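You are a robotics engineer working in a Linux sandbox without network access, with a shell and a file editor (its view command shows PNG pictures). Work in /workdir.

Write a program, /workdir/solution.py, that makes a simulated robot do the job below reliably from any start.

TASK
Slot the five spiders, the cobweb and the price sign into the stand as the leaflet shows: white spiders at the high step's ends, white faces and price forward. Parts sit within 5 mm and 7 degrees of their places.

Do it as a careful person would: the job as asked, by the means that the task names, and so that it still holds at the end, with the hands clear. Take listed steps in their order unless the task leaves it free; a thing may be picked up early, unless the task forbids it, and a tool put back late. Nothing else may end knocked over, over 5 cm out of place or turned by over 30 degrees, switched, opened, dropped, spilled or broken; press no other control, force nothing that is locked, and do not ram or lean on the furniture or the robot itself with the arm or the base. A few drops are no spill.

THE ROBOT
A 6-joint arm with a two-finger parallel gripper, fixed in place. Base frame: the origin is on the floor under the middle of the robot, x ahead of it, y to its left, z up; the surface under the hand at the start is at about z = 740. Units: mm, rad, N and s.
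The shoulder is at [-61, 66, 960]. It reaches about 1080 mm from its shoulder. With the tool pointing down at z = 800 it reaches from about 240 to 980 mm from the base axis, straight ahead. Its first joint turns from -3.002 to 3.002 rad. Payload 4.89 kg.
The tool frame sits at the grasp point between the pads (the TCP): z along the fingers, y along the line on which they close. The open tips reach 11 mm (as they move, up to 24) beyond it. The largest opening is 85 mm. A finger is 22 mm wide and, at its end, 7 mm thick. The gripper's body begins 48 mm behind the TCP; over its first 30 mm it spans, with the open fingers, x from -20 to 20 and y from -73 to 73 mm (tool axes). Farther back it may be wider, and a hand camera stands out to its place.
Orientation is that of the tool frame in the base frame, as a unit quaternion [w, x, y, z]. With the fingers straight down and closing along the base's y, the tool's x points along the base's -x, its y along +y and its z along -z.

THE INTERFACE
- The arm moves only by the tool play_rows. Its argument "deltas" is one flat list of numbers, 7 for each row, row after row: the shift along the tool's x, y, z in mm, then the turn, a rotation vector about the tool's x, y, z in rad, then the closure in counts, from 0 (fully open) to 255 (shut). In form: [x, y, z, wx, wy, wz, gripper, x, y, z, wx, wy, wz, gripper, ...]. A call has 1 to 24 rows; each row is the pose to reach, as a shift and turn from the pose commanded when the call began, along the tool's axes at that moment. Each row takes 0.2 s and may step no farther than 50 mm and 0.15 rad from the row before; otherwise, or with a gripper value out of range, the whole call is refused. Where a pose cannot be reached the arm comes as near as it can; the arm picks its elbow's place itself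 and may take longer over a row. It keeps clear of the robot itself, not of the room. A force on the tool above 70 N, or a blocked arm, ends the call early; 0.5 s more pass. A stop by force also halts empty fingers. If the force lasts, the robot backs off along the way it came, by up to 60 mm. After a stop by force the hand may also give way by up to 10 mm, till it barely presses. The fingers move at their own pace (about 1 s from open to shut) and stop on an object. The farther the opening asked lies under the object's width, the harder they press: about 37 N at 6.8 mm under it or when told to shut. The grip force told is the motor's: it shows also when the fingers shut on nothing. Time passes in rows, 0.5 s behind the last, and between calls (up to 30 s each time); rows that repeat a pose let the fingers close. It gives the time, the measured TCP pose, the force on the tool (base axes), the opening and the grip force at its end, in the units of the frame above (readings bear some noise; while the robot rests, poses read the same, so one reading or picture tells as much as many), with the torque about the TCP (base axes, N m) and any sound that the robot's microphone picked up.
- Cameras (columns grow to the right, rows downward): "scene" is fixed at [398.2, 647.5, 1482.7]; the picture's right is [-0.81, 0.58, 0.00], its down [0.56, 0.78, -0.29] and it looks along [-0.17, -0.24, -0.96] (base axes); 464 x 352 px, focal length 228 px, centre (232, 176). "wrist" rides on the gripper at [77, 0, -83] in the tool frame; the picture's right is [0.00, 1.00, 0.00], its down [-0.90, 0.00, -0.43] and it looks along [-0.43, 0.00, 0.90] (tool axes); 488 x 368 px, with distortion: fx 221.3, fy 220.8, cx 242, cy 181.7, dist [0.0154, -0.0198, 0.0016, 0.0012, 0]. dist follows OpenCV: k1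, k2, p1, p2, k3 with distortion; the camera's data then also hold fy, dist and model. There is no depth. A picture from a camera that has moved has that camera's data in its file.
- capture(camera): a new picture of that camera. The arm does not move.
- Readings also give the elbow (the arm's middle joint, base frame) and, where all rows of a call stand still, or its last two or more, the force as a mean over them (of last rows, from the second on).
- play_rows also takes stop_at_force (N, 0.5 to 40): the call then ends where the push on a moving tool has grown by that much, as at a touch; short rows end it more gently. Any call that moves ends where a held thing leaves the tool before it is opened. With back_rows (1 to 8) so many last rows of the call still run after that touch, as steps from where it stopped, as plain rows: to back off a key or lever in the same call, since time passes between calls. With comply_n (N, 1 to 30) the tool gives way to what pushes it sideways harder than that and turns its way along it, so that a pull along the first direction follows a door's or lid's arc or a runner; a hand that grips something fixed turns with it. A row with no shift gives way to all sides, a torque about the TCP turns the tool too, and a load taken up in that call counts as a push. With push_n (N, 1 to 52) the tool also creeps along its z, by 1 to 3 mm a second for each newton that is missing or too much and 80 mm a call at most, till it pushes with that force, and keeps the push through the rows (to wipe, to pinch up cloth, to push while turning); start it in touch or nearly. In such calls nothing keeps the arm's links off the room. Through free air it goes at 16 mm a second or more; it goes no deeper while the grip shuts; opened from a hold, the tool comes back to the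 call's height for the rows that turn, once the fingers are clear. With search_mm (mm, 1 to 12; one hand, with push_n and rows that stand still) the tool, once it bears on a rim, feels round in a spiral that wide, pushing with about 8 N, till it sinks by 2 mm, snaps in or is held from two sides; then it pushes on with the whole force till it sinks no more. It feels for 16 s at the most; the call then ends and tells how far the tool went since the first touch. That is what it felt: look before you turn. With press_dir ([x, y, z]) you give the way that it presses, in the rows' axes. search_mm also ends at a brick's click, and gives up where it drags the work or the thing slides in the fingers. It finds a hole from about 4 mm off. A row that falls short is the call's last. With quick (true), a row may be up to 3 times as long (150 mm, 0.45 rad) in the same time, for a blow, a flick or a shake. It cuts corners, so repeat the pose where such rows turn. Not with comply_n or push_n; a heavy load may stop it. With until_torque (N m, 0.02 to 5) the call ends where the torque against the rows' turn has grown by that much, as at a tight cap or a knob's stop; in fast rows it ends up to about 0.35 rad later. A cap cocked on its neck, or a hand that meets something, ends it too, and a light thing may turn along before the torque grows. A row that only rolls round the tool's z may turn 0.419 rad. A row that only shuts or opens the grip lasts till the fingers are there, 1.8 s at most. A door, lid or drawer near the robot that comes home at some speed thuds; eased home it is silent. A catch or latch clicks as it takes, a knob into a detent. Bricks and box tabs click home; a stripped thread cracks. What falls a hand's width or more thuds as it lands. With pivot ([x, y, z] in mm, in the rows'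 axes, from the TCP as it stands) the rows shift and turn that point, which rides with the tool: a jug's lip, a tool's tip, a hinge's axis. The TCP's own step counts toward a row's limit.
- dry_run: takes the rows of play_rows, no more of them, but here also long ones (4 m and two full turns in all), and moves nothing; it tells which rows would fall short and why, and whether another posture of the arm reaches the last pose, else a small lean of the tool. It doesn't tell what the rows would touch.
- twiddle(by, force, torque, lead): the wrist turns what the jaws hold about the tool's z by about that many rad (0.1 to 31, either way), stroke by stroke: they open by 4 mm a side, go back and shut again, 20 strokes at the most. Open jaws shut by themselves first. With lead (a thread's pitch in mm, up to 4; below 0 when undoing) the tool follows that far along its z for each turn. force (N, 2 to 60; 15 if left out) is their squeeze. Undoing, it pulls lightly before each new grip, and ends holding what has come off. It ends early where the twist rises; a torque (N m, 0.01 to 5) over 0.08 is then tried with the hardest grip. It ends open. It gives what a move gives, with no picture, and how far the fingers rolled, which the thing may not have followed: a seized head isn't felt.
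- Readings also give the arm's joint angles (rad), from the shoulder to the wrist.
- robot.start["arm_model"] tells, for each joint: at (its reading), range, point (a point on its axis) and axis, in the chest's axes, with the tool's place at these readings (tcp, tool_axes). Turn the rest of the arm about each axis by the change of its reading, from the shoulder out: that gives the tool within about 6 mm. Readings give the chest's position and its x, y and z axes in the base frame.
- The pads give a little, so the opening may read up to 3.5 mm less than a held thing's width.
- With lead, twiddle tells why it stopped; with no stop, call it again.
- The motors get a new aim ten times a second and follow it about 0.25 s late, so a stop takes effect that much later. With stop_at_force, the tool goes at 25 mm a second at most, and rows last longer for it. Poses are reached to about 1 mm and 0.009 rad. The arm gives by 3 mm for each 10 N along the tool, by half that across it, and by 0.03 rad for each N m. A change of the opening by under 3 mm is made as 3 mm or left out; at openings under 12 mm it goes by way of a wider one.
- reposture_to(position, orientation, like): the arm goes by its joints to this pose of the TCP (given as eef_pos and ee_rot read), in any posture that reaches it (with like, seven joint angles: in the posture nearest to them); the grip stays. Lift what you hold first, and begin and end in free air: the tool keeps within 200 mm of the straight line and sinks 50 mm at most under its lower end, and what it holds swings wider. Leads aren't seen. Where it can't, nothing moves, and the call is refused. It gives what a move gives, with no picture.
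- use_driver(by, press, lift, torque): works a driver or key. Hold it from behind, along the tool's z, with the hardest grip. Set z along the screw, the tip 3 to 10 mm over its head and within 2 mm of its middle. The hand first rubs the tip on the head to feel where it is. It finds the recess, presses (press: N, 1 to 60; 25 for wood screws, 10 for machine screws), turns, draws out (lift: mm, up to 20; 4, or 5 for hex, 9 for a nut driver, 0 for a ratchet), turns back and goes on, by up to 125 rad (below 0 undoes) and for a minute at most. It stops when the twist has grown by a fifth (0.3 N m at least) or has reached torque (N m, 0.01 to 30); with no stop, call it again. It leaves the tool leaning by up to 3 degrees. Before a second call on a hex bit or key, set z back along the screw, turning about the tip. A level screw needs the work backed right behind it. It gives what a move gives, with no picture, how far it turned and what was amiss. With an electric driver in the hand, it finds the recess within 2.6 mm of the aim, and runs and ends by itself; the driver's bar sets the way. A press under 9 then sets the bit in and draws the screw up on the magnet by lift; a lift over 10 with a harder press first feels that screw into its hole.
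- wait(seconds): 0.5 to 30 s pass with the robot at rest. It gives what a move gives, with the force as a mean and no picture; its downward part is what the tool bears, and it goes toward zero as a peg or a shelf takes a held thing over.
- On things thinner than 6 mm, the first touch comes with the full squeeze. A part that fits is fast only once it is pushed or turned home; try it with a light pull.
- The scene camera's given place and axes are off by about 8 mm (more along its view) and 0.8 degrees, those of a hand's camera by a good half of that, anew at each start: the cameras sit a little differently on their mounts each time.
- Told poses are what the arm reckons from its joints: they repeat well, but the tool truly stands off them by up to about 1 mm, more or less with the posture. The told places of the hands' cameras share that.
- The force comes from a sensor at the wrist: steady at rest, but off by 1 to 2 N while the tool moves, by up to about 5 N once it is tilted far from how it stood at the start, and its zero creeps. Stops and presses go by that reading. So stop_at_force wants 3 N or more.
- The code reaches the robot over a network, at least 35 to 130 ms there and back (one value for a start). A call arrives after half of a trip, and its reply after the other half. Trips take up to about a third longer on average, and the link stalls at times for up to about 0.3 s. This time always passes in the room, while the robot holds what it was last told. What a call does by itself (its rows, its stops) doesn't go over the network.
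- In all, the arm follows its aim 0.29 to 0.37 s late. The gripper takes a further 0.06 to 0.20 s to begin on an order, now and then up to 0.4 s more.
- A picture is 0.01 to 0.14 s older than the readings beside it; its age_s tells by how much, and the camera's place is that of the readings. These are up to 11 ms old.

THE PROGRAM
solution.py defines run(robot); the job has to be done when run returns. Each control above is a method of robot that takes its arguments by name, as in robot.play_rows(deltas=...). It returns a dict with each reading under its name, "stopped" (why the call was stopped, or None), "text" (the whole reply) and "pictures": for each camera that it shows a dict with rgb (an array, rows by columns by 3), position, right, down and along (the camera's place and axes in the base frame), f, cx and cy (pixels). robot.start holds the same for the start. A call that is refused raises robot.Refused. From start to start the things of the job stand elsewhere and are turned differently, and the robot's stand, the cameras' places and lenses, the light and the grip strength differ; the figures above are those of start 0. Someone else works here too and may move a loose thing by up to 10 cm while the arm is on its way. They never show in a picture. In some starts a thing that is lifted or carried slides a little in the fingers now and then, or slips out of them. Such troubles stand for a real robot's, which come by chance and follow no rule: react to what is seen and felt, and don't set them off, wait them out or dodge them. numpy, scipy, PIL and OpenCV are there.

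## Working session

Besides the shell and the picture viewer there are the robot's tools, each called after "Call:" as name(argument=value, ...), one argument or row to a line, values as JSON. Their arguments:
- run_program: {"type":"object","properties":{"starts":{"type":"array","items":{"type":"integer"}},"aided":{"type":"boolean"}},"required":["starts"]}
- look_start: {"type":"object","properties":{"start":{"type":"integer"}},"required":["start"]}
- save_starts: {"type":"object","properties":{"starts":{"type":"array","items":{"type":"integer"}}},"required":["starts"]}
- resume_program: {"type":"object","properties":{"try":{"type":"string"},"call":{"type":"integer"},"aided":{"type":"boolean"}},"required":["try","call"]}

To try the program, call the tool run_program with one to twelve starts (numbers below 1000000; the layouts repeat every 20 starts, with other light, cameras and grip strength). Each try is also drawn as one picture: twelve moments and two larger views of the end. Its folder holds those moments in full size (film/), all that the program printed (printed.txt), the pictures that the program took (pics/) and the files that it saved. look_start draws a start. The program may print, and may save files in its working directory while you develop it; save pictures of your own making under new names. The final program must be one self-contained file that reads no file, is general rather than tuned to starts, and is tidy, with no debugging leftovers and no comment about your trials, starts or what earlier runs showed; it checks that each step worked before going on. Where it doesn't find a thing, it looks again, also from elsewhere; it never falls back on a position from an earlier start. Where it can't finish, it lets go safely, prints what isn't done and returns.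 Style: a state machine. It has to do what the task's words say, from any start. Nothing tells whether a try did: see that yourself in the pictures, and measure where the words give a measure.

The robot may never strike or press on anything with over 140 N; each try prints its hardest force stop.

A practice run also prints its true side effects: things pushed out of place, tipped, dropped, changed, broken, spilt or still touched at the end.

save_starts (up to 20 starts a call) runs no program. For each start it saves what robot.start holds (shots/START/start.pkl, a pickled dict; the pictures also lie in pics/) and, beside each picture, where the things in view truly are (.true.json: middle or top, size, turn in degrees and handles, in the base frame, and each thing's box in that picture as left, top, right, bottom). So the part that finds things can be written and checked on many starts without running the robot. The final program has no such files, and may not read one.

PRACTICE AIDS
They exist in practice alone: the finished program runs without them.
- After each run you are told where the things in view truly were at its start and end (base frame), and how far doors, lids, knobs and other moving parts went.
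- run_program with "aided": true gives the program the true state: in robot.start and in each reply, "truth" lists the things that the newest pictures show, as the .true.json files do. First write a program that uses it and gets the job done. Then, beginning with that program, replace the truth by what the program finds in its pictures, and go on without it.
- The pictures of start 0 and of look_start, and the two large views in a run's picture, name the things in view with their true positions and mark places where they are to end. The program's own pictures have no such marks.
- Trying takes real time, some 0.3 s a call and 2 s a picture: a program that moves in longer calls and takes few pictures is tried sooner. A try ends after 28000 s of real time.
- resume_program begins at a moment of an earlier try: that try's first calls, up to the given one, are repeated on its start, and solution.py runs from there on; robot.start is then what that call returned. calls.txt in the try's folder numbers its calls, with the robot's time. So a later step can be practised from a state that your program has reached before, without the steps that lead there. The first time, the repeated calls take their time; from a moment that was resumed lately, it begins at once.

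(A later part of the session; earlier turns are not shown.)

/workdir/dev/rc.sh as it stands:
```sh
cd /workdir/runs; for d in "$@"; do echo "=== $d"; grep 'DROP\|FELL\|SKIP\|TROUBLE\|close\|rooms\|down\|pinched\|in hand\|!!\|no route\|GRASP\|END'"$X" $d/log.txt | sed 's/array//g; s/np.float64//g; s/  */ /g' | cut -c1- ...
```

```bash
cd /workdir/dev; sed -n 520,620p f_job.py; cat dbg.py e_drop.py; cat c_shapes.py
```

```text
    def pinch(self):
        """Takes a fallen cut-out by its edges."""
        self.limit("pick the cut-out up", 5)
        arm, kind, shape = self.arm, self.part.kind, self.part.shape
        middle, up = apply(self.fallen, Z * shape.height / 2), -self.fallen[:3, 1]
        views = self.views_round(middle + 70 * (up - up[2] * Z), 240)
        pose, score = refit_part(views, kind, self.fallen, range(6))
        trace('  close', round(score, 2), six(inv(self.fallen) @ pose), 'tilt', np.degrees(np.arccos([-pose[2, 1], pose[2, 2]])), 'middle', apply(pose, Z * shape.height / 2))  #D
        if score < SURE[kind] - 0.1:
            return self.search
        self.fallen, self.face_shows = pose, right_colour(views[0], kind, pose)
        width = shape.waist[0]
        arm.jaws = jaws_for(width + 7)
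        trace('  rooms', [round(self.room_for(pose @ grip)) for grip in pinches(shape)])  #D
        for grip in sorted(pinches(shape), key=lambda grip: -min(self.room_for(pose @ grip), 8)):
            if (self.room_for(pose @ grip) > 1 and self.route(pose @ grip) and next(self.holders(grip), None)
                    and self.travel(pose @ shift(y=-22) @ grip)):
                break
        else:
            raise Trouble(f"the hand cannot get at the fallen {kind}")
        short = tips_at(width) - tips_at(width + 7)
        arm.move(pose @ shift(y=-8) @ grip @ shift(z=short), 3, stop_at=5)
        touched = arm.move(pose @ shift(y=0.8) @ grip @ shift(z=short), 0.7, stop_at=3)
        trace('  down', touched, six(inv(pose) @ arm.pose @ shift(z=-short) @ inv(grip)), np.degrees(angles_of(grip)), arm.force)  #D
        arm.move(arm.pose @ shift(z=-short))
        arm.set_jaws(SHUT)
        self.grip = inv(pose) @ arm.pose
        trace('  pinched', arm.reading['finger_gap'], arm.reading['gripper_force'], arm.force)  #D
        self.look()  #D
        if abs(arm.reading["finger_gap"] - width + 1) > 5:
            arm.set_jaws(jaws_for(min(width, arm.reading["finger_gap"]) + 7))
            arm.rise(30, 6)
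            return self.search
        arm.move(pose @ shift(y=-12) @ self.grip, 3)
        return self.stand_up

    def stand_up(self):
        """Turns a pinched cut-out upright and stands it in its slot, or else in empty rails."""
        self.limit("stand the cut-out up", 6)
        arm, part = self.arm, self.part
        mouth, own = next(self.holders(self.grip), (None, None))
        if mouth is None or not self.travel(mouth @ shift(z=30) @ self.grip):
            raise Trouble(f"there is nowhere to stand the {part.kind}")
        view = self.look()
        pose, score = refit_part([view], part.kind, arm.pose @ inv(self.grip), range(6))
        trace('  in hand', own, round(score, 2), six(self.grip @ inv(arm.pose) @ pose), truth(self, part.kind, pose), arm.reading['finger_gap'])  #D
        if score > SURE[part.kind]:
            self.grip = inv(pose) @ arm.pose
        believed, self.face_shows = self.face_shows, right_colour(view, part.kind, pose)
        if believed != self.face_shows:
            return self.stand_up
        if not self.probe(mouth, SLOT_DEPTH if own else RAIL_DEPTH if part.shape.waist[1] > 30 else 5.8, doubt=2.0):
            arm.rise(15, 6)
            return self.stand_up
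        arm.set_jaws(jaws_for(part.shape.waist[0] + 6))
        arm.move(shift(*mouth[:3, :3] @ [0, -15, 6]) @ arm.pose, 4)
        if own:
            self.placed[self.slot] = part.kind
        else:
            part.pose = mouth @ shift(z=-RAIL_DEPTH) @ turn(Z * np.pi * (not self.face_shows))
            self.loose.append(part)
        self.fallen = None
        arm.move(shift(*mouth[:3, :3] @ [0, -15, 60]) @ arm.pose, 12)
        return self.check if own else self.choose

    def back_off(self):
        """Lifts the hand clear and takes the step up again."""
        self.visits.clear()
        if self.arm.jaws == LOOSE:
            self.arm.set_jaws(SHUT)
        self.arm.rise(25, 6)
        if self.arm.holding:
            return self.carry if self.fallen is None else self.stand_up
        if self.fallen is not None:
            return self.pinch
        self.loose = []
        return self.find_stand if self.slot is None else self.survey

    def give_up(self):
        """Stands what is held back in its rails, or else sets it down where it is."""
        arm = self.arm
        if arm.holding:
            self.travel(self.part.pose @ shift(z=SLIDE) @ self.grip)
            foot = apply(arm.pose @ inv(self.grip), np.zeros(3))
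            arm.move(shift(z=self.table - 3 - foot[2]) @ arm.pose, 2.5, stop_at=4)
            arm.set_jaws(AJAR)
            arm.rise(100, 8)


def run(robot):
    Job(robot).run()


import pickle
_log = []
_n = [0]
def trace(*a):
    if not _log: _log.append(open('log.txt', 'w'))
    np.set_printoptions(suppress=True, precision=2, linewidth=200, legacy='1.25')
    _log[0].write(' '.join(str(x) for x in a) + '\n'); _log[0].flush()
def six(r): return np.r_[r[:3, 3], np.degrees(Rotation.from_matrix(r[:3, :3]).as_rotvec())]
_T = {}
def picture(self):
    self.follow([self.pose])
    r = self.robot.capture(camera="wrist"); _T['pic'] = r['pictures']['wrist']; _T['truth'] = r.get('truth')
    return _T['pic']
Arm.picture = picture
def keep(job, view):
    _n[0] += 1
    d = dict(pic=_T['pic'], truth=_T['truth'], mount=job.mount, stand=job.stand, tool=job.arm.pose, grip=job.grip, slot=job.slot, placed=dict(job.placed), kind=job.part and job.part.kind, part=job.part and job.part.pose, holding=job.arm.holding, loose=[(p.kind, p.pose) for p in job.loose])
    pickle.dump(d, open('v%03d.pkl' % _n[0], 'wb')); trace('  [v%03d]' % _n[0])
_KIND = {'brown display spider': 'brown spider', 'white display spider': 'white spider', 'cobweb cutout': 'cobweb', 'price sign': 'price sign'}
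def truth(job, kind, pose, fresh=False):
    c = [t for t in _T.get('truth') or [] if _KIND.get(t['name']) == kind]
    if not c: return ''
    mid = pose @ shift(z=SHAPES[kind].height / 2 + 0.5)
    t = min(c, key=lambda t: np.linalg.norm(t['centre'] - mid[:3, 3]))
    return 'T %s yaw %.1f tilt %s h %s' % (apply(inv(mid), t['centre']).round(1), np.degrees(wrap(rad(t['yaw']) - yaw_of(pose))), t['tilt'], t['foot_top_z'][1] - t['foot_top_z'][0])


import base64
def snap(job, state):
    d = {k: v for k, v in job.__dict__.items() if k not in ('robot', 'arm')}
    def plain(v):
        if isinstance(v, Part): return ('PART', id(v), dict((k, x) for k, x in v.__dict__.items() if k != 'shape'))
        if isinstance(v, list): return [plain(x) for x in v]
        return v
    d = {k: plain(v) for k, v in d.items()}
    pickle.dump((d, state.__name__, job.arm.jaws), open('s%03d.pkl' % _calls[0], 'wb'))
    trace('>', state.__name__, job.slot, 't', job.arm.reading['clock'], 'call', _calls[0])
_calls = [0]
class _Counting:
    def __init__(self, robot): self.r = robot
    def __getattr__(self, name):
        v = getattr(self.r, name)
        if name in ('play_rows', 'dry_run', 'capture', 'wait', 'reposture_to'):
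            def f(**k):
                _calls[0] += 1
                return v(**k)
            return f
        return v
_RESUME = None
def run(robot):
    job = Job(_Counting(robot))
    if _RESUME:
        _calls[0] = _RESUME[0]
        d, name, job.arm.jaws = pickle.loads(base64.b64decode(_RESUME[1]))
        made = {}
        def live(v):
            if isinstance(v, tuple) and len(v) == 3 and isinstance(v[0], str) and v[0] == 'PART':
                if v[1] not in made:
                    made[v[1]] = Part(v[2]['kind'], v[2]['pose']); made[v[1]].__dict__.update(v[2])
                return made[v[1]]
            if isinstance(v, list): return [live(x) for x in v]
            return v
        job.arm.shut = job.arm.jaws == SHUT
        job.__dict__.update({k: live(v) for k, v in d.items()})
        job.arm.reading = robot.wait(seconds=0.5) if 'eef_pos' not in robot.start else robot.start
        _T['state'] = getattr(job, name); job.run()
    else:
        job.run()

_carry = Job.carry
_INJECT = dict(slots=(0, 1, 2, 3, 4, 5, 6), seed=0, far=0.35)
def carry(self):
    done = self.__dict__.setdefault('injected', [])
    if self.slot in _INJECT['slots'] and self.slot not in done:
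        done.append(self.slot)
        rng = np.random.default_rng(int(self.part.pose[0, 3]) % 1000 * 10 + self.slot + 100000 * _INJECT['seed'])
        path = self.route(self.rest() @ shift(z=100) @ self.grip)
        up = sum(np.linalg.norm((p - path[0])[:2, 3]) < 1 for p in path)
        n = int(rng.uniform(up + 1, len(path) - 4)) if rng.random() < _INJECT['far'] else int(rng.uniform(4, up + 2))
        self.arm.follow(path[:n])
        self.arm.move(shift(*rng.normal(0, 2.5, 2)) @ self.arm.pose @ turn(rng.normal(0, 0.03, 3)))
        self.arm.set_jaws(200); self.arm.follow([self.arm.pose] * 3)
        raise Dropped('injected')
    return _carry(self)
Job.carry = carry
_back = Job.back_off
def back_off(self):
    if self.fallen is not None and not self.arm.holding:
        trace('SKIP'); self.skipped.append(self.slot); self.fallen = None
        return self.choose
    return _back(self)
Job.back_off = back_off
# ---------------------------------------------------------------- the things

STEPS = ((-70.0, -10.0, 19.0), (-10.0, 70.0, 64.0))     # front edge, back edge, height
HALF_LENGTH = 205.0
SLOTS = np.array([[0, 53.7, 64], [0, 13.7, 64], [-137.6, 13.7, 64], [137.6, 13.7, 64],
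                  [-105, -42.2, 19], [105, -42.2, 19], [0, -42.2, 19]])
MARKS = SLOTS + [[-0.3, -0.1, 0], [0, 0, 0], [0.5, 0.1, 0], [0.4, 0.1, 0],      # where the slots look darkest
                 [-0.3, 0, 0], [0, 0.1, 0], [-0.1, -0.1, 0]]
SLOT_LENGTHS = np.array([37.0] * 6 + [24.5])
SLOT_DEPTH = 9.8
RAIL_DEPTH = 8.0
RAIL_FLOOR = 13.0       # how high above the table a cut-out stands on its board


class Shape:
    """A flat cut-out, drawn from the right half of its outline and of its holes.

    stroke is how wide its solid parts mostly are. But for its tab it looks the same when turned
    about the height hub by a whole turn over sides. waist is a width and its height, where it
    can be pinched by its edges.
    """

    GRAIN = 4           # cells per mm
    LEFT, BOTTOM = -80, -10

    def __init__(self, half_outline, holes, stroke, hub, sides, waist):
        self.stroke, self.waist = stroke, waist
        self.alike = [shift(z=hub) @ turn(Y * 2 * np.pi * side / sides) @ shift(z=-hub) for side in range(sides)]
        half = np.reshape(half_outline, (-1, 2)).astype(float)
        self.outline = np.vstack([half, half[::-1] * [-1, 1]])
        self.height = half[:, 1].max()
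        self.mask = np.zeros((190 * self.GRAIN, 160 * self.GRAIN + 1), np.uint8)
        self.fill(self.outline, 1)
        for hole in holes:
            for side in (1, -1):
                self.fill(np.reshape(hole, (-1, 2)) * [side, 1], 0)

    def fill(self, polygon, value):
        corners = np.round((polygon - [self.LEFT, self.BOTTOM]) * self.GRAIN).astype(np.int32)
        cv2.fillPoly(self.mask, [corners], value)

    @lru_cache(maxsize=None)
    def template(self, across, up, blur, bottom=12):
        """Points on and round the face, from bottom up, and how much of the face each shows."""
        cover = cv2.GaussianBlur(np.float32(self.mask), (0, 0), blur * self.GRAIN / 2,
                                 sigmaY=blur * self.GRAIN)
        away = cv2.distanceTransform(1 - self.mask, cv2.DIST_L2, 3) / self.GRAIN
        x, z = np.meshgrid(np.arange(-(75 // across) * across, 76, across), np.arange(bottom, 175, up))
        cells = np.int32((z - self.BOTTOM) * self.GRAIN), np.int32((x - self.LEFT) * self.GRAIN)
        near = away[cells] < 8
        return np.stack([x, 0 * x - 1.5, z], -1)[near], cover[cells][near]

    @lru_cache(maxsize=None)
    def rim(self, spacing):
        """Evenly spaced points along the outline."""
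        loop = np.vstack([self.outline, self.outline[:1]])
        way = np.r_[0, np.cumsum(np.linalg.norm(np.diff(loop, axis=0), axis=1))]
        stops = np.arange(0, way[-1], spacing)
        return np.column_stack([np.interp(stops, way, loop[:, 0]), 0 * stops, np.interp(stops, way, loop[:, 1])])


def web_holes():
    """The cobweb's openings: four rings of them between eight spokes."""
    holes = []
    for angle in np.arange(-2, 3) * np.pi / 4:
        out, side = np.array([np.cos(angle), np.sin(angle)]), np.array([-np.sin(angle), np.cos(angle)])
        for inner, outer in ((4, 15), (18, 31), (34, 47), (50, 63.5)):
            holes.append([[0, 98.5] + out * r + side * sign * (r * np.tan(np.pi / 8) - 1.6)
                          for r, sign in ((inner, 1), (outer, 1), (outer, -1), (inner, -1))])
    return holes


SPIDER = Shape(
    [17.7, 0, 17.7, 9.5, 22, 9.5, 30, 26, 33, 29, 37, 30.7, 42, 31, 48, 29.5, 53, 26, 57, 21.5,
     60, 20.3, 62.5, 22, 63, 25, 61, 29, 55, 35, 48, 38.5, 42, 39.5, 33, 38, 33, 46, 38, 49,
     45, 50, 52, 48.5, 57, 44.5, 60, 42, 63, 43, 64, 46, 62, 50.5, 56, 56, 47, 58.5, 39, 58,
     31, 55, 30, 63, 38, 68.5, 45, 70, 51, 68.5, 56, 65, 59, 64.3, 61.5, 66.5, 61.5, 70, 57, 75,
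     51, 78, 45, 78.7, 36, 76.5, 26, 69.3, 20, 75.5, 23, 82, 28, 87, 34, 89, 39, 87.7, 42, 87.7,
     45, 90, 45, 93, 41, 96.5, 34, 98, 27, 96, 20, 90, 15, 83, 12.5, 78.5, 6, 79.5, 0, 80],
    [[2, 55, 5, 63, 13, 66, 20, 63, 24, 55, 21, 48, 15, 44, 13.5, 50, 9, 52.5, 4, 49],
     [0, 21.5, 9, 23, 16, 28, 19.5, 36.5, 0, 34]], 
    stroke=30, hub=50, sides=1, waist=(66, 42.8))
COBWEB = Shape([17.7, 0, 17.7, 9.8, 20, 10, 12, 19, 27.5, 32, 66.5, 71, 66.5, 126, 27.5, 165],
               web_holes(), stroke=8, hub=98.5, sides=8, waist=(38, 9.0))
SIGN = Shape([11.5, 0, 11.5, 9, 23, 9, 27.2, 10.8, 29, 15, 29, 51, 27.2, 55.2, 23, 57], [],
             stroke=60, hub=33, sides=2, waist=(58, 35))
SHAPES = {"cobweb": COBWEB, "brown spider": SPIDER, "white spider": SPIDER, "price sign": SIGN}
```

```bash
cd /workdir/dev; cat d_view.py e_parts.py
```

```text
# ---------------------------------------------------------------- pictures


def ramp(value, low, high):
    return np.clip((value - low) / (high - low), 0, 1).astype(np.float32)


class View:
    """One picture with its camera. mount is how the camera sits off its told place."""

    def __init__(self, picture, mount=np.eye(4)):
        axes = np.column_stack([picture[key] for key in ("right", "down", "along")])
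        self.told = shift(*picture["position"]) @ turn(Rotation.from_matrix(axes).as_rotvec())
        self.mount = mount
        self.focal = np.array([picture["f"], picture.get("fy", picture["f"])])
        self.centre = np.array([picture["cx"], picture["cy"]])
        self.dist = np.array(picture.get("dist", np.zeros(5)), float)
        rgb = picture["rgb"].astype(np.float32) + 8
        chroma = np.log(rgb / rgb[..., 1:2])
        grey = (np.abs(chroma).max(2) < 0.2) & (rgb[..., 1] > 60) & (rgb.max(2) < 255)
        self.rgb = rgb / np.exp(np.median(chroma[grey], 0)) if grey.any() else rgb
        soft = cv2.GaussianBlur(self.rgb, (0, 0), 0.7)
        self.light = soft[..., 1]
        self.red, self.blue = np.log(soft[..., 0] / self.light), np.log(soft[..., 2] / self.light)
        self.purple = ramp(np.minimum(2 * self.red, self.blue), 0.15, 0.35)
        self.marks = self.slot_marks()

    @property
    def pose(self):
        return self.told @ self.mount

    def project(self, points):
        local = apply(inv(self.pose), points)
        flat = np.clip(local[..., :2] / np.maximum(local[..., 2:], 1.0), -2, 2)
        x, y = flat[..., 0], flat[..., 1]
        r = x * x + y * y
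        k1, k2, p1, p2, k3 = self.dist
        gain = 1 + r * (k1 + r * (k2 + r * k3))
        bent = np.stack([x * gain + 2 * p1 * x * y + p2 * (r + 2 * x * x),
                         y * gain + 2 * p2 * x * y + p1 * (r + 2 * y * y)], -1)
        return bent * self.focal + self.centre

    def rays(self, pixels):
        flat = ((np.reshape(pixels, (-1, 1, 2)) - self.centre) / self.focal).astype(float)
        flat = cv2.undistortPoints(flat, np.eye(3), self.dist).reshape(-1, 2)
        return np.column_stack([flat, np.ones(len(flat))]) @ self.pose[:3, :3].T

    def on_level(self, pixels, height):
        eye, rays = self.pose[:3, 3], self.rays(pixels)
        return eye + rays * ((height - eye[2]) / rays[:, 2:])

    def sample(self, layer, points):
        """A layer's values where these points show; 0 outside the picture."""
        u, v = np.moveaxis(self.project(points), -1, 0)
        return map_coordinates(layer, [v, u], order=1)

    def slot_marks(self):
        """Pixels and darkness of each dark mark that lies within purple."""
        blue = self.rgb[..., 2]
        dark = 1 - blue / cv2.morphologyEx(blue, cv2.MORPH_CLOSE, np.ones((13, 13)))
        count, labels, stats, _ = cv2.connectedComponentsWithStats(np.uint8(dark > 0.3))
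        marks = []
        for label in range(1, count):
            left, top, width, height, area = stats[label]
            box = np.s_[top - 4:top + height + 4, left - 4:left + width + 4]
            if not 10 <= area <= 900 or labels[box].shape != (height + 8, width + 8):
                continue
            mark = np.uint8(labels[box] == label)
            near, far = (cv2.dilate(mark, np.ones((size, size))) > 0 for size in (3, 7))
            if (self.purple[box][far & ~near] > 0.35).mean() > 0.95:
                v, u = np.nonzero(near)
                marks.append((np.column_stack([u + left - 4, v + top - 4]),
                              np.maximum(dark[box][near] - 0.08, 0)))
        return marks

    def measure_mark(self, mark, height):
        """Middle, direction and length of a mark on a level."""
        pixels, darkness = mark
        points = self.on_level(pixels, height)
        weights = darkness * apply(inv(self.pose), points)[:, 2] ** 3
        middle = np.average(points, 0, weights)
        spread, axes = np.linalg.eigh(np.cov(points[:, :2].T, aweights=weights, ddof=0))
        length = np.sqrt(12 * (spread[1] - spread[0]) + 9)
        return middle, np.arctan2(axes[1, 1], axes[0, 1]), length


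# ---------------------------------------------------------------- finding the stand


def step_points(inset, spacing):
    """Points on the steps' tops."""
    return np.array([[x, y, z] for front, back, z in STEPS
                     for x in np.linspace(inset - HALF_LENGTH, HALF_LENGTH - inset, spacing)
                     for y in np.linspace(front + inset, back - inset, 5)])


def stand_agreement(view, stand):
    """Purple on the steps' tops counts for a pose, anything grey there against it."""
    grey = ramp(view.light, 60, 90) * ramp(np.abs(view.blue), 0.25, 0.15)
    return view.sample(view.purple - 2 * grey, apply(stand, step_points(4, 30))).mean()


def match_slots(view, stand, reach):
    """Slot number and pixel of each slot that shows within reach of where it should."""
    places, matches = apply(stand, MARKS), []
    for mark in view.marks:
        slot = np.linalg.norm(view.project(places) - mark[0].mean(0), axis=1).argmin()
        middle, direction, length = view.measure_mark(mark, places[slot, 2])
        if (np.linalg.norm(middle - places[slot]) < reach and abs(length - SLOT_LENGTHS[slot]) < 3
                and abs(np.sin(direction - yaw_of(stand))) < 0.15):
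            matches.append((slot, view.project(middle)))
    return matches


def guess_stand(view, table):
    """Tries each mark as each slot, and gives the pose that explains the picture best."""
    best, best_score = None, 0.25
    for mark in view.marks:
        for slot, length in zip(SLOTS, SLOT_LENGTHS):
            middle, direction, seen = view.measure_mark(mark, table + slot[2])
            for yaw in (direction, direction + np.pi) if abs(seen - length) < 4 else ():
                stand = upright(*middle, yaw) @ shift(*-slot)
                score = stand_agreement(view, stand)
                if score > 0.2:
                    score += 0.1 * (len(match_slots(view, stand, 10)) - 1)
                if score > best_score:
                    best, best_score = stand, score
    return best


def edge_turn(view, stand):
    """How far the steps' long outer edges are turned against a pose; None if too little shows."""
    xs, ys = np.meshgrid(np.arange(-190, 191, 5.0), np.arange(-8, 8.1, 0.5), indexing="ij")
    slopes = []
    for edge, outward, height in ((STEPS[0][0], -1, STEPS[0][2]), (STEPS[1][1], 1, STEPS[1][2])):
        points = apply(stand, np.stack([xs, edge + outward * ys, 0 * xs + height], -1))
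        purple, light = view.sample(view.purple, points), view.sample(view.light, points)
        good = (purple[:, :4].min(1) > 0.9) & (purple[:, -4:].max(1) < 0.1) & (light[:, -1] > 0)
        if good.sum() > 20:
            slopes.append(siegelslopes(outward * purple[good].sum(1) / 2, xs[good, 0])[0])
    return np.mean(slopes) if slopes else None


def fit_stand(view, stand, slot):
    """Corrects a pose by the slots that show, to fit best at this one. None if none shows."""
    matches = match_slots(view, stand, 6)
    if not matches:
        return None
    slots = MARKS[[number for number, _ in matches]]
    seen = np.array([view.on_level(pixel, stand[2, 3] + SLOTS[number, 2])[0] for number, pixel in matches])
    if np.ptp(slots[:, 0]) > 90:
        twist = np.polyfit(slots[:, 0], (apply(inv(stand), seen) - slots)[:, 1], 1)[0]
    else:
        twist = edge_turn(view, stand) or 0.0
    stand = stand @ turn(Z * twist)
    weights = 1 / (40 + np.linalg.norm(slots - SLOTS[slot], axis=1))
    return shift(*np.average(seen - apply(stand, slots), 0, weights)) @ stand


def spot_stand(view):
    """Roughly where the largest purple patch of a picture lies; None if there is none."""
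    count, labels, stats, _ = cv2.connectedComponentsWithStats(
        cv2.morphologyEx(np.uint8(view.purple > 0.5), cv2.MORPH_CLOSE, np.ones((7, 7))))
    if count < 2:
        return None
    v, u = np.nonzero(labels == 1 + stats[1:, 4].argmax())
    points = view.on_level(np.column_stack([u, v]), TABLE + 45)
    middle, size, _ = cv2.minAreaRect(np.float32(points[:, :2]))
    return np.r_[middle, TABLE] if 150 < max(size) < 550 else None


def calibrate(views, stand):
    """Fits the camera's mount and the stand's pose to slots seen from many sides.

    Gives both, or None if the pictures do not agree.
    """
    values = np.r_[np.zeros(6), stand[:3, 3], yaw_of(stand)]

    def unpack(values):
        for view in views:
            view.mount = shift(*values[:3]) @ turn(values[3:6])
        return views[0].mount, upright(*values[6:])

    def errors(values):
        places = apply(unpack(values)[1], MARKS)
        misses = [view.project(places[slot]) - pixel for view, slot, pixel in seen]
        return np.r_[np.ravel(misses), values[:3] / 30, values[3:6] * 10, (values[8] - TABLE) / 30]

    for reach in (20, 5, 2):
        stand = unpack(values)[1]
        seen = [(view, *match) for view in views for match in match_slots(view, stand, reach)]
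        values = least_squares(errors, values, loss="soft_l1", f_scale=0.3, x_scale="jac").x
    trace('cal', len(views), len(seen), np.std(errors(values)).round(2), values.tolist())  #D
    agreed = len({id(view) for view, _, _ in seen}) == len(views) > 3 and len(seen) > 2.4 * len(views)
    return unpack(values) if agreed else None


# ---------------------------------------------------------------- finding the cut-outs

LIKE_ENOUGH = {"cobweb": 0.45, "brown spider": 0.55, "white spider": 0.55, "price sign": 0.7}
SURE = {"cobweb": 0.42, "brown spider": 0.6, "white spider": 0.6, "price sign": 0.8}


def face_layer(view, kind):
    """The picture as one number that is high on this kind's face."""
    red, _, blue = np.moveaxis(view.rgb, -1, 0)
    return blue if kind == "white spider" else red - blue


def likeness(values, cover):
    values, cover = values - values.mean(), cover - cover.mean()
    return values @ cover / (np.linalg.norm(cover) * np.sqrt(values @ values + 9 * len(values)))


def face_value(view, layer, kind, pose):
    """A layer's usual value on the face of a cut-out at pose."""
    points, cover = SHAPES[kind].template(2, 2, 1.5)
    return np.median(view.sample(layer, apply(pose, points[cover > 0.85 * cover.max()])))


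def telling_layer(view, kind, pose):
    """The mix of a picture's colours that best tells the face at pose from what is round it."""
    tints = view.red / 0.12, view.blue / 0.15, np.log(view.light) / 0.7
    unlike = sum((tint - face_value(view, tint, kind, pose)) ** 2 for tint in tints)
    layers = np.array([100 / (1 + unlike), *np.moveaxis(view.rgb, -1, 0)], np.float32)
    points, cover = SHAPES[kind].template(2, 2, 1.5)
    values = np.array([view.sample(layer, apply(pose, points)) for layer in layers])
    spread = np.cov(values, cover)
    mix = np.linalg.solve(spread[:4, :4] + 20 * np.eye(4), spread[:4, 4])
    return np.tensordot(mix / (np.linalg.norm(mix) + 1e-9), layers, 1)


def right_colour(view, kind, pose):
    red, blue = (face_value(view, layer, kind, pose) for layer in (view.red, view.blue))
    return {"cobweb": blue < -0.08 and red < 0.45, "white spider": abs(blue) < 0.3 and red < 0.15,
            "brown spider": blue < -0.3 and 0.15 < red < 0.6, "price sign": blue < -0.5 and red < 0.3}[kind]


def agreement(sights, kind, pose, blur):
    """How well a cut-out at pose fits these sights, each a view and a layer of its picture."""
    points, cover = SHAPES[kind].template(2, 2, blur, 12 if pose[2, 2] > 0.97 else -6)     # rails hide the tab
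    points = apply(pose, points)
    eyes = np.array([view.pose[:3, 3] for view, _ in sights]) - points.mean(0)
    facing = np.maximum(-eyes @ pose[:3, 1] / np.linalg.norm(eyes, axis=1), 0.2)
    return np.average([likeness(view.sample(layer, points), cover) for view, layer in sights], weights=facing)


def fit_part(sights, kind, pose, free):
    """Shifts and turns a cut-out, about these of its six axes, till it fits the sights."""
    scale = np.array([1, 1, 1, 0.015, 0.015, 0.015])
    pivot = shift(z=SHAPES[kind].height / 2 if len(free) == 6 else 0)
    for blur in (3.0, 1.5):
        soft = [(view, cv2.GaussianBlur(layer, (0, 0), blur / 3)) for view, layer in sights]

        def moved(values):
            six = np.zeros(6)
            six[list(free)] = values
            return pose @ pivot @ shift(*six[:3]) @ turn((six * scale)[3:]) @ inv(pivot)

        def cost(values):
            return 2e-4 * values @ values - agreement(soft, kind, moved(values), blur)

        simplex = np.vstack([np.zeros(len(free)), np.eye(len(free)) * blur / 2])
        best = minimize(cost, simplex[0], method="Nelder-Mead",
                        options={"initial_simplex": simplex, "xatol": 0.03, "fatol": 1e-3})
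        pose = moved(best.x)
    return pose, -best.fun


def refit_part(views, kind, pose, free):
    """Fits a cut-out that is already near pose by the colour that its face has there."""
    for _ in range(2):
        pose, score = fit_part([(view, telling_layer(view, kind, pose)) for view in views], kind, pose, free)
    return pose, score


def scan_parts(view, kind, middle, reach, cell=2.5):
    """Slides a cut-out's template over a square round middle. Gives the best poses."""
    points, cover = SHAPES[kind].template(5, 5 if kind == "cobweb" else 7, 3.0)
    cover = (cover - cover.mean()) / np.linalg.norm(cover - cover.mean())
    count, border = 2 * int(reach / cell), int(80 / cell)
    line = (np.arange(count + 2 * border) - count / 2 - border) * cell
    ground = np.stack([*np.meshgrid(line, line, indexing="ij"), np.zeros((len(line),) * 2)], -1) + middle
    layer = cv2.GaussianBlur(face_layer(view, kind), (0, 0), 0.8)
    levels = {z: view.sample(layer, ground + Z * z) for z in set(points[:, 2])}
    squares = {z: level * level for z, level in levels.items()}
    ground = ground[border:-border, border:-border]
    to_eye = view.pose[:3, 3] - ground
    best, best_yaw = np.zeros((2, count, count))
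    for yaw in rad(np.arange(0, 360, 4)):
        facing = -to_eye @ turn(Z * yaw)[:3, 1] > 0.15 * to_eye[..., 2]
        if facing.mean() < 0.05:
            continue
        total, square, match = np.zeros((3, count, count), np.float32)
        steps = np.round(apply(turn(Z * yaw), points)[:, :2] / cell).astype(int) + border
        for (i, j), z, weight in zip(steps, points[:, 2], cover):
            window = np.s_[i:i + count, j:j + count]
            total += levels[z][window]
            square += squares[z][window]
            match += weight * levels[z][window]
        score = facing * match / np.sqrt(np.abs(square - total ** 2 / len(cover)) + 25 * len(cover))
        best_yaw[score > best] = yaw
        best = np.maximum(best, score)
    peaks = np.argwhere((best == cv2.dilate(best, np.ones((11, 11)))) & (best > 0.25))
    peaks = sorted(map(tuple, peaks), key=lambda peak: -best[peak])[:8]
    return [upright(*ground[peak], best_yaw[peak]) for peak in peaks]


def find_parts(view, middle, reach, kinds):
    """The standing cut-outs that a picture shows round middle: score, kind and pose of each."""
    found = []
    for kind in kinds:
        for guess in scan_parts(view, kind, middle, reach):
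            pose, score = fit_part([(view, face_layer(view, kind))], kind, guess, (0, 1, 5))
            if score > LIKE_ENOUGH[kind] and right_colour(view, kind, pose):
                found.append((score, kind, pose))
    return found


def scan_fallen(view, layer, shape, middle, reach, cell=3.0):
    """Slides a cut-out, turned and tilted every way, over a square round middle.

    Gives the best poses of its middle, with the face that shows as its front.
    """
    line = np.arange(-reach - 90, reach + 90, cell)
    x, y = np.meshgrid(line, line)
    image = view.sample(layer, np.stack([x, y, 0 * x], -1) + middle)
    image += 6 * (-1) ** np.indices(image.shape).sum(0)     # keeps plain ground from matching
    mask = cv2.GaussianBlur(np.float32(shape.mask), (0, 0), 1.5 * shape.GRAIN)
    centre = np.array([-shape.LEFT, shape.height / 2 - shape.BOTTOM]) * shape.GRAIN
    ray = (middle - view.pose[:3, 3]) / (middle - view.pose[:3, 3])[2]
    found = []
    spins = np.linspace(0, 2 * np.pi / len(shape.alike), max(6, 30 // len(shape.alike)), endpoint=False)
    for tilt, count, base in ((0, 1, 0), (0, 1, 20), (0, 1, 64), (12, 6, 5), (27, 8, 5), (45, 10, 10), (62, 12, 10)):
        above = view.pose[2, 3] - middle[2]
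        scale = above / (above - base - np.sin(rad(tilt)) * shape.height / 2) / cell
        for toward, spin in product(np.arange(count) * 2 * np.pi / count, spins):
            lie = turn(turn(Z * toward)[:3, 0] * rad(tilt)) @ turn(Z * spin) @ turn(X * -np.pi / 2)
            flat = (lie[:2, [0, 2]] - np.outer(ray[:2], lie[2, [0, 2]])) * scale
            half = np.int32(np.abs((shape.outline - [0, shape.height / 2]) @ flat.T).max(0) + 3)
            warp = np.column_stack([flat / shape.GRAIN, half - flat @ centre / shape.GRAIN])
            scores = cv2.matchTemplate(image, cv2.warpAffine(mask, warp, 2 * half + 1), cv2.TM_CCOEFF_NORMED)
            _, score, _, corner = cv2.minMaxLoc(scores)
            if abs(np.linalg.det(flat / scale)) > 0.4:
                found.append((score, shift(*middle + np.r_[line[corner + half], 0]) @ lie))
    poses = []
    for _, pose in sorted(found, key=lambda entry: -entry[0])[:150]:
        if all(np.abs(pose - other)[:3].dot([1, 1, 1, 0.03]).max() > 0.9 for other in poses):
            poses.append(pose)
    return poses[:12]


def find_fallen(views, kind, middle, reach, others):
    """Score and pose of a cut-out lying or leaning round middle, other than those at known poses."""
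    shape, guesses = SHAPES[kind], []
    centre, brush = shift(z=shape.height / 2), np.ones((shape.stroke + 1,) * 2)
    for face in ("brown spider", "white spider"):       # by its tint, and by its brightness
        layers = [cv2.morphologyEx(face_layer(view, face), cv2.MORPH_TOPHAT, brush) for view in views]
        sights = [(view, cv2.GaussianBlur(layer, (0, 0), 1.0)) for view, layer in zip(views, layers)]
        for view, layer in sights:
            for pose in scan_fallen(view, layer, shape, middle, reach):
                ray = (pose - view.pose)[:3, 3] / (pose - view.pose)[2, 3]
                poses = [shift(*ray * height) @ pose @ inv(centre) for height in range(0, 115, 6)]
                scores = [agreement(sights, kind, pose, 3.0) for pose in poses]
                guesses.append((max(scores), sights, poses[np.argmax(scores)]))
    best = 0.0, None
    for first, sights, pose in sorted(guesses, key=lambda guess: -guess[0])[:10]:
        pose, _ = fit_part(sights, kind, pose, range(6))
        sights = [(view, telling_layer(view, kind, pose)) for view in views]
        pose = max((pose @ alike for alike in shape.alike), key=lambda pose: agreement(sights, kind, pose, 3.0))
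        pose, score = refit_part(views, kind, pose, range(6))
        trace('    cand', round(first, 2), round(score, 2), (pose @ centre)[:3, 3], np.degrees(np.arccos(-pose[2, 1])).round())  #D
        if score > best[0] and all(np.linalg.norm(((pose - other) @ centre)[:3, 3]) > 15 for other in others):
            best = score, pose
        if best[0] > 0.8:
            break
    return best


def measure_held(view, shape, pose):
    """How far a held cut-out, seen edge-on over purple, lies off a pose, along its x.

    It shows as a dark band, and the band's end tells. None if that is unclear.
    """
    eye = apply(inv(pose), view.pose[:3, 3])
    side = -np.sign((pose[:3, 0] @ view.pose[:3, 1]))       # the picture's top is at this side

    def bearings(points):
        return np.arctan2(side * (points[:, 0] - eye[0]), eye[2] - points[:, 2])

    rim = shape.rim(0.25)
    end = rim[bearings(rim).argmax()]
    distance = np.hypot(*(end - eye)[::2])
    angles = bearings(rim).max() + np.arange(-22, 22, 0.2) / distance
    ys = np.arange(-10, 10.1, 0.2)
    fan = np.column_stack([eye[0] + side * distance * np.sin(angles), 0 * angles,
                           eye[2] - distance * np.cos(angles)])
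    points = apply(pose, fan[:, None] + ys[:, None] * Y)
    blue, purple = view.sample(view.rgb[..., 2], points), view.sample(view.purple, points)
    dark = np.clip(1 - blue / np.maximum(grey_closing(blue, (1, 45), mode="nearest"), 1), 0, 1)
    column = uniform_filter1d(dark[:90].mean(0), 15).argmax()
    if not 25 <= column < len(ys) - 25:
        return None
    along = dark[:, column - 4:column + 5].mean(1)
    last = np.cumsum(along - 0.3).argmax()
    if not 30 <= last < len(along) - 20:
        return None
    core = blue[last - 15:last + 15, column - 4:column + 5].mean(1)
    inside, outside = core[:5].mean(), core[-5:].mean()
    if inside > 0.6 * outside or purple[last + 14, column] < 0.5:
        return None
    angle = np.interp(last - 15.5 + ((outside - core) / (outside - inside)).sum(), range(len(angles)), angles)
    return side * (side * (eye[0] - rim[:, 0]) + np.tan(angle) * (eye[2] - rim[:, 2])).min()
```

```bash
cd /workdir; X='\|peck\|push\|holders' W=230 sh dev/rc.sh 027_start1; ls runs/027_start1 | head -20; cat runs/027_start1/printed.txt
```

```text
=== 027_start1
 close 0.91 [-0.26 0.38 -0.06 0.26 0.13 0.07] tilt [28.14 74.9 ] middle [151.51 737.46 770.94]
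 rooms [-1, -3]
TROUBLE pinch the hand cannot get at the fallen cobweb
SKIP
DROP brown spider carry 196.1 moved [ 188. -164.55 146.8 ]
 FELL 0.98 (([332.4 , 316.76, 805.73]), ([ 0.11, 90.09])) [([333.0, 317.0, 806.0], -153.0, 0)] from [119.49 529.91 753.58]
 close 0.98 [-0.02 -0.19 -0.04 0.06 -0.01 -0.1 ] tilt [ 0.17 90.03] middle [332.41 316.8 805.97]
 rooms [11, 10, 12, 9, 14]
 holders [(10, True), (0, False), (17, False), (30, True), (17, False), (0, False)]
 down True [ 0.03 -0.01 -0.3 0.3 0. 0.02] [90. 45. 0.] [1.3 0.1 1.8]
 pinched 66.9 20.5 [0.6 0.7 1.2]
 holders [(10, True), (0, False), (16, False), (30, True), (16, False), (0, False)]
 in hand True 0.78 [-1.22 -0.41 0.38 -2.15 0.08 1.04] T [ 0.7 -1.6 -0.5] yaw -0.4 tilt 90 h 99.0 66.9
 peck [-0. -0.] [-0.76 0.02 -3.43] [ 0.19 -0.4 -0.1 ]
 !! clock: 297.9 | eef_pos: [394.0, 329.8, 841.5] | ee_rot: [0.129, 0.867, 0.295, -0.38] | wrist_force: [0.4, -0.9, -1.4] | torque: [0.13, 0.31, -0.12] | finger_gap: 66.9 | gripper_force: 20.7 | joint angles: [0.538, 0.616, 0.0, 1
TROUBLE stand_up the arm fell short
 holders [(10, True), (0, False), (11, False), (29, True), (11, False), (0, False)]
 in hand True 0.77 [-0.79 -0.44 -0.03 -0.58 0.71 -2.42] T [ 0.5 -1.7 -0.8] yaw 2.2 tilt 92 h 98.0 66.9
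 peck [-0. -0.] [-0.08 -0.89 -0.76] [-0.36 0.03 0.6 ]
 push [-0.2 -0.91 -0.87] [-0.48 -0.13 1.1 ]
 peck [-0. 1.] [-0.12 1.14 -0.09] [ 0.11 -0.34 1.1 ]
 peck [ 1. -0.] [ 1.2 -0.06 0.14] [0.37 0.47 0.8 ]
 peck [-0.8 0.2] [-1.22 0.24 0.01] [-0.67 -0.36 1.2 ]
 peck [ 0.6 -1.8] [ 0.44 -1.94 0.38] [0. 0. 1.2]
 peck [0.8 2. ] [1.08 2.12 0.07] [-0.38 0.17 0.5 ]
 peck [-0.6 2.2] [-0.88 1.25 0.17] [0. 0. 0.5]
 peck [-1.2 -1.6] [-1.66 -2.05 0.21] [-0.14 -0.02 0.4 ]
 holders [(10, True), (0, False), (9, False), (28, True), (9, False), (0, False)]
 in hand True 0.77 [ 0.09 -0.45 -0.14 -0.25 -0.07 -0.35] T [ 0.7 -1.9 -0.4] yaw 2.1 tilt 93 h 99.0 66.9
 peck [-0. -0.] [ 0.08 -0.51 -0.37] [-0.01 -0.5 0. ]
 peck [-0. 1.2] [0.88 0.9 0.13] [-0.17 0.26 1. ]
 peck [-0.6 1.2] [-1.22 1.02 0.15] [-0.14 -0.02 0.8 ]
 peck [-0. -2.] [ 0.23 -1.6 -0.69] [0.4 0.19 0.2 ]
 push [ 0.13 -1.55 -1.07] [0. 0. 0.4]
 peck [-1.4 -0.6] [-1.16 -0.79 0.05] [-0.14 -0.02 0.9 ]
 peck [0.2 2. ] [0.85 2.2 0.04] [0.12 0.16 1.1 ]
 peck [ 1.6 -0.6] [ 1.32 -0.52 -0.26] [ 0.21 -0.55 1.1 ]
 peck [-0.4 1.6] [0.38 2.07 0.09] [-0.05 -0.22 0.8 ]
 holders [(10, True), (0, False), (9, False), (28, True), (9, False), (0, False)]
 in hand True 0.77 [-0.25 1.08 -0.06 0.45 0.14 0.31] T [ 1.2 -2. -0.8] yaw 2.1 tilt 94 h 98.0 66.9
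 peck [-0. -0.] [-0.28 -0.07 -0.33] [-0.26 -0.17 0.7 ]
 peck [0.2 1.6] [ 0.12 1.7 -0.21] [-0.19 -0.24 0.8 ]
 peck [ 0.2 -1.6] [-0.13 -1.16 -1.2 ] [-0.24 0.19 1. ]
 push [-0.25 -1.58 -1.46] [-0.42 -0.69 0.3 ]
 peck [ 1.4 -0. ] [ 1.35 -0.28 -0.21] [0.25 0.31 0.5 ]
 peck [-1. 0.8] [-1.74 1.1 0.04] [-0.31 0.25 0.8 ]
 peck [ 1. -1.8] [ 0.95 -1.75 -0.21] [-0.19 -0.24 1.1 ]
 peck [1.2 1.4] [ 1.26 1.7 -0.11] [0.19 0.24 1.2 ]
 peck [-1.2 -0.6] [-1.75 0.18 -0.16] [-0.14 -0.02 0.8 ]
 holders [(10, True), (0, False), (10, False), (28, True), (10, False), (0, False)]
 in hand True 0.76 [-0.3 -0.63 -0.28 0.21 0.39 -1.6 ] T [ 1. -1.7 -0.6] yaw 3.3 tilt 95 h 98.0 66.9
 peck [-0. -0.] [-0. -0.3 -0.5] [-0.42 -0.05 0.8 ]
 push [ 0.02 -0.44 -0.6 ] [-0.56 -0.07 1.4 ]
 peck [-0. 1.4] [-0.35 1.19 -0.52] [ 0.09 -0.2 0.8 ]
 push [-0.36 0.95 -0.66] [ 0.18 -0.9 1.2 ]
 peck [-0. -1.8] [-0.25 -2.07 -0.62] [-0.25 -0.31 1.2 ]
 push [-0.14 -2.49 -0.69] [-0.15 -0.52 0.8 ]
 peck [1.2 0.8] [ 1.75 0.52 -0.34] [0.59 0.43 1.4 ]
 peck [-0.8 -0.8] [-0.99 -0.67 -0.59] [-0.11 -0.3 0.9 ]
 push [-1.09 -0.91 -0.74] [-0.53 -0.99 0.8 ]
 peck [0.4 2. ] [ 0.57 1.93 -0.72] [0.33 0.25 1.9 ]
 push [ 0.36 1.72 -0.58] [0.67 0.36 1.7 ]
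 peck [ 1. -1.] [ 0.79 -1.74 -0.74] [ 0.08 -0.06 0.7 ]
 push [ 0.84 -2.16 -0.84] [ 0.19 -0.4 2. ]
 peck [ 1. -0.4] [ 1.27 0.21 -0.81] [0. 0. 1.8]
 push [ 1.33 -0.15 -0.96] [-0.12 -0.16 1.3 ]
 holders [(10, True), (0, False), (10, False), (28, True), (10, False), (0, False)]
 in hand True 0.76 [ 0.25 2.69 0.65 2.48 -0.31 1.95] T [ 0.6 -2.1 -0.9] yaw 1.8 tilt 99 h 99.0 66.9
 peck [-0. -0.] [-0.02 -0.27 -0.15] [0.75 0.3 1.2 ]
 peck [-0. 1.4] [-0.07 1.62 0.05] [0.31 0.39 1. ]
 peck [-0. -1.8] [ 0.2 -2.18 -0.59] [-0.28 -0.03 0.3 ]
 push [ 0.06 -1.98 -1.27] [-1.03 0.31 0.6 ]
 peck [1. 0.2] [ 1.5 0.01 -0.18] [0.51 0.49 1.3 ]
 peck [-0.8 0.2] [-0.56 0.16 -0.4 ] [0.19 0.24 1. ]
 peck [-1.4 -1.2] [-1.46 -1.47 -0.88] [-0.17 -0.38 0.4 ]
 push [-1.38 -1.55 -1.89] [0.2 0.09 0.8 ]
 peck [-1.4 -0.4] [-1.3 0.33 -0.21] [-0.08 0.06 0.9 ]
 peck [-0.4 -1.4] [-0.34 -1.79 -1.43] [-0.08 0.06 0.8 ]
 push [-0.45 -2.09 -1.73] [-0.17 -0.38 1. ]
 holders [(10, True), (0, False), (16, False), (29, True), (16, False), (0, False)]
 in hand True 0.77 [-0.22 0.3 -0.14 0.84 0.17 -0.29] T [ 0.3 -2.1 0. ] yaw 2.2 tilt 95 h 99.0 66.9
 peck [-0. -0.] [ 0.43 0.31 -0.28] [0.11 0.3 0.7 ]
 peck [-0. -1.2] [ 0. -1.64 -1.31] [ 0.38 -0.81 0.3 ]
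 push [-0.44 -1.72 -1.8 ] [ 0.24 -0.19 0.9 ]
 peck [ 0.6 -1.2] [ 1.19 -1.2 -0.58] [ 0.41 -0.45 1.1 ]
 push [ 1.21 -1.57 -0.11] [ 0.41 -0.45 1.4 ]
 peck [-0.2 -1.2] [ 0.14 -0.98 -0.41] [0.45 0.41 1.2 ]
 peck [-0. -2.6] [-0.05 -2.75 -0.56] [ 0.02 -0.14 0.4 ]
 push [-0.3 -3.64 -2.15] [-0.76 -0.16 0.5 ]
 peck [-0.8 -2.4] [-1.02 -2.41 -0.68] [-0.73 -0.44 0.8 ]
 push [-0.93 -2.93 -0.79] [-0.35 -1.25 1.4 ]
 peck [-1. -2.2] [-0.87 -1.89 -0.75] [-0.2 -0.09 0.9 ]
 push [-0.66 -2.81 -0.87] [ 0.22 -0.69 1.3 ]
 peck [-1.2 -1.4] [-0.85 -0.89 -0.85] [ 0.07 -0.56 1. ]
 push [-0.86 -1.39 -0.95] [ 0.25 -0.33 0.5 ]
TROUBLE stand_up too many tries to stand the cut-out up
 holders [(10, True), (0, False), (18, False), (30, True), (18, False), (0, False)]
 in hand True 0.77 [ 0.82 2.31 0.79 2.06 -0.61 1.58] T [-0. -3.1 -1. ] yaw -0.0 tilt 99 h 97.0 66.9
 peck [-0. -0.] [-0.61 -0.15 0.12] [0.06 0.08 0.6 ]
 peck [0.4 1. ] [0.37 0.37 0.09] [-0.24 0.19 0.7 ]
 peck [ 0.2 -1.4] [ 0.27 -1.76 -0.11] [ 0.17 -0.26 0.7 ]
 peck [-0. 2.] [-0.02 1.91 0.09] [0.47 0.27 1. ]
 peck [ 1.2 -0.2] [ 1.41 -0.63 0.09] [ 0.16 -0.12 0.7 ]
 peck [-1.2 -1.6] [-1.37 -2.38 -0.61] [-0.4 -0.83 0.5 ]
 push [-0.89 -2.27 -1.22] [0.55 0.21 0.3 ]
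 peck [-1.2 1.4] [-1.28 1.02 0.19] [-0.05 -0.22 0.8 ]
 peck [1.6 1.4] [1.38 1.53 0.22] [0.56 0.71 1.4 ]
 holders [(15, True), (0, False), (22, False), (30, True), (22, False), (0, False)]
 in hand True 0.75 [-0.79 2.15 -0.33 2.42 0.46 0.27] T [ 0.9 -2.5 0.1] yaw 0.6 tilt 97 h 99.0 66.9
 peck [-0. -0.] [ 0.17 -0.21 -1.37] [ 0.22 -0.69 -0.3 ]
 push [ -0.45 0.36 -10.08] [-0.26 -0.17 0.6 ]
DROP white spider carry 699.1 moved [ -6.74 -3.43 120.14]
 FELL 0.89 (([612.42, 75.73, 797.45]), ([57.82, 37.48])) [([613.0, 75.0, 797.0], -66.0, 123)] from [650.25 83.99 753.58]
 close 0.92 [-0.25 0.22 -0.07 0.01 -0.04 -0.07] tilt [57.81 37.45] middle [612.43 75.38 797.37]
 rooms [0, 7, 0, 3, 0]
 holders [(0, False), (36, False), (0, False), (19, True), (35, False), (0, False), (0, False)]
 down False [ 0.24 0.44 -0.63 -0.01 0.07 0.01] [90. 37. 0.] [ 0.5 -0.2 0.3]
 pinched 67.1 20.6 [ 0.2 -0.3 -0.1]
 holders [(0, False), (36, False), (0, False), (19, True), (36, False), (0, False), (0, False)]
 in hand True 0.76 [0.25 8.28 1.76 6.73 0.82 0.74] T [-0.1 -2.2 -0.8] yaw 179.6 tilt 79 h 98.0 67.1
 peck [0. 0.] [-0.08 -0.41 -4.01] [-0.64 -0.64 1.4 ]
 push [-0.07 0.35 -9.84] [0.43 0.55 1.1 ]
DROP white spider carry 853.8 moved [ 15.83 -13.1 148.04]
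 FELL 0.97 (([200.11, 611.81, 763.68]), ([ 0.63, 89.39])) [([201.0, 612.0, 763.0], -26.0, 0)] from [160.71 572.77 753.58]
 close 0.96 [ 0. -0.26 -0.01 -0.31 0.04 0.03] tilt [ 0.34 89.7 ] middle [200.15 611.78 763.67]
 rooms [36, 31, 40, 23, 42]
 holders [(10, True), (17, False), (17, False), (0, False), (17, False), (17, False), (17, False), (0, False), (17, False)]
 down False [-0.13 0.79 0.1 -0.05 -0.04 -0.22] [90. 45. 0.] [ 0.6 -0.9 -1. ]
 pinched 66.9 21.2 [ 1. -0.8 -1.6]
 holders [(10, True), (17, False), (17, False), (0, False), (17, False), (17, False), (17, False), (0, False), (17, False)]
 in hand True 0.76 [-1.11 -0.67 0.4 -0.66 -0.04 0.23] T [ 0.4 0.2 -0.4] yaw -0.2 tilt 90 h 100.0 66.9
 !! clock: 958.9 | eef_pos: [305.5, 438.8, 865.9] | ee_rot: [0.132, 0.874, 0.296, -0.363] | wrist_force: [0.3, -1.6, -1.8] | torque: [0.14, 0.23, -0.1] | finger_gap: 66.9 | gripper_force: 20.7 | joint angles: [0.761, 0.614, 0.0, 1
TROUBLE stand_up the arm fell short
calls.txt
film
film.png
log.txt
pics
printed.txt
s075.pkl
s088.pkl
s091.pkl
s095.pkl
s099.pkl
s105.pkl
s122.pkl
s155.pkl
s174.pkl
s175.pkl
s221.pkl
s265.pkl
s311.pkl
s357.pkl
pinch: the hand cannot get at the fallen cobweb
carry: injected
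stand_up: the arm fell short
stand_up: too many tries to stand the cut-out up
carry: injected
carry: injected
stand_up: the arm fell short
Not done: no white spider is in slot 4.
Not done: no brown spider is in slot 5.
Not done: no brown spider is in slot 6.
Not done: no price sign is in slot 7.
```

```bash
cd /workdir; grep -n 'in hand\|\[v\|!!\|pinched' runs/027_start1/log.txt | cut -c1-60 | sed -n 1,60p | tr '\n' ';'; grep '!!' runs/027_start1/log.txt | cut -c150-700; cat tmp/show.py
```

```text
2:  [v001];3:  [v002];4:  [v003];13:  [v004];20:  [v005];22:  [v006];23:  [v007];24:  [v008];28:  [v009];29:  [v010];30:  [v011];41:  pinched 66.9 20.5 [0.6 0.7 1.2];42:  [v012];51:  [v013];52:  in hand True 0.78 [-1.22 -0.41  0.38 -2.15  0.08  1.04];54:  !! clock: 297.9 | eef_pos: [394.0, 329.8, 841.5] | ee_r;65:  [v014];66:  in hand True 0.77 [-0.79 -0.44 -0.03 -0.58  0.71 -2.42];84:  [v015];85:  in hand True 0.77 [ 0.09 -0.45 -0.14 -0.25 -0.07 -0.35];103:  [v016];104:  in hand True 0.77 [-0.25  1.08 -0.06  0.45  0.14  0.31;122:  [v017];123:  in hand True 0.76 [-0.3  -0.63 -0.28  0.21  0.39 -1.6 ;147:  [v018];148:  in hand True 0.76 [ 0.25  2.69  0.65  2.48 -0.31  1.95;168:  [v019];169:  in hand True 0.77 [-0.22  0.3  -0.14  0.84  0.17 -0.29;195:  [v020];196:  in hand True 0.77 [ 0.82  2.31  0.79  2.06 -0.61  1.58;214:  [v021];215:  in hand True 0.75 [-0.79  2.15 -0.33  2.42  0.46  0.27;219:  [v022];224:  [v023];231:  [v024];233:  [v025];234:  [v026];235:  [v027];239:  [v028];240:  [v029];241:  [v030];246:  pinched 67.1 20.6 [ 0.2 -0.3 -0.1];247:  [v031];250:  [v032];251:  in hand True 0.76 [0.25 8.28 1.76 6.73 0.82 0.74] T [-;255:  [v033];260:  [v034];267:  [v035];269:  [v036];270:  [v037];271:  [v038];275:  [v039];276:  [v040];277:  [v041];282:  pinched 66.9 21.2 [ 1.  -0.8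 -1.6];283:  [v042];286:  [v043];287:  in hand True 0.76 [-1.11 -0.67  0.4  -0.66 -0.04  0.23;288:  !! clock: 958.9 | eef_pos: [305.5, 438.8, 865.9] | ee_;12] | finger_gap: 66.9 | gripper_force: 20.7 | joint angles: [0.538, 0.616, 0.0, 1.576, 1.37, 1.66, 3.06] | elbow: [267.1, 132.0, 1307.0] | out of reach, approached as far as the arm can: row 8 (row 8: joint 6 at its end (1 is at the shoulder); short by 3.0 mm and 0.035 rad) | joints allow a turn about the tool's z of: [0.0, -6.109] | chest position: [0.0, -0.1, 959.9] | chest axes: [[1.0, 0.0, 0.0], [0.0, 1.0, 0.0], [0.0, 0.0, 1.0]]
.1] | finger_gap: 66.9 | gripper_force: 20.7 | joint angles: [0.761, 0.614, 0.0, 1.494, 1.318, 1.511, -3.058] | elbow: [232.0, 174.1, 1306.9] | out of reach, approached as far as the arm can: row 4 (row 4: joint 6 at its end (1 is at the shoulder); short by 6.0 mm and 0.035 rad) | joints allow a turn about the tool's z of: [6.109, 0.0] | chest position: [0.0, -0.1, 959.9] | chest axes: [[1.0, 0.0, 0.0], [0.0, 1.0, 0.0], [0.0, 0.0, 1.0]]
import sys,pickle,cv2,numpy as np
def load(f): return pickle.load(open(f,'rb'))
def mont(files,out,scale=2,cols=2):
    ims=[]
    for f in files:
        im=load(f)['pic']['rgb'][:,:,::-1] if f.endswith('pkl') else cv2.imread(f)
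        im=cv2.resize(im,None,fx=scale,fy=scale,interpolation=cv2.INTER_CUBIC); cv2.putText(im,f.split('/')[-1],(5,20),0,0.6,(0,255,255),1); ims.append(im)
    H=max(i.shape[0] for i in ims); W=max(i.shape[1] for i in ims)
    ims=[cv2.copyMakeBorder(i,0,H-i.shape[0],0,W-i.shape[1],0) for i in ims]
    while len(ims)%cols: ims.append(np.zeros_like(ims[0]))
    cv2.imwrite(out,np.vstack([np.hstack(ims[i:i+cols]) for i in range(0,len(ims),cols)]))
if __name__=='__main__': mont(sys.argv[4:],sys.argv[1],float(sys.argv[2]),int(sys.argv[3]))
```

```bash
cd /workdir/runs/027_start1; python ../../tmp/show.py /workdir/tmp/a.png 1.3 2 v013.pkl v018.pkl v032.pkl v043.pkl
```

```text
(no output)
```

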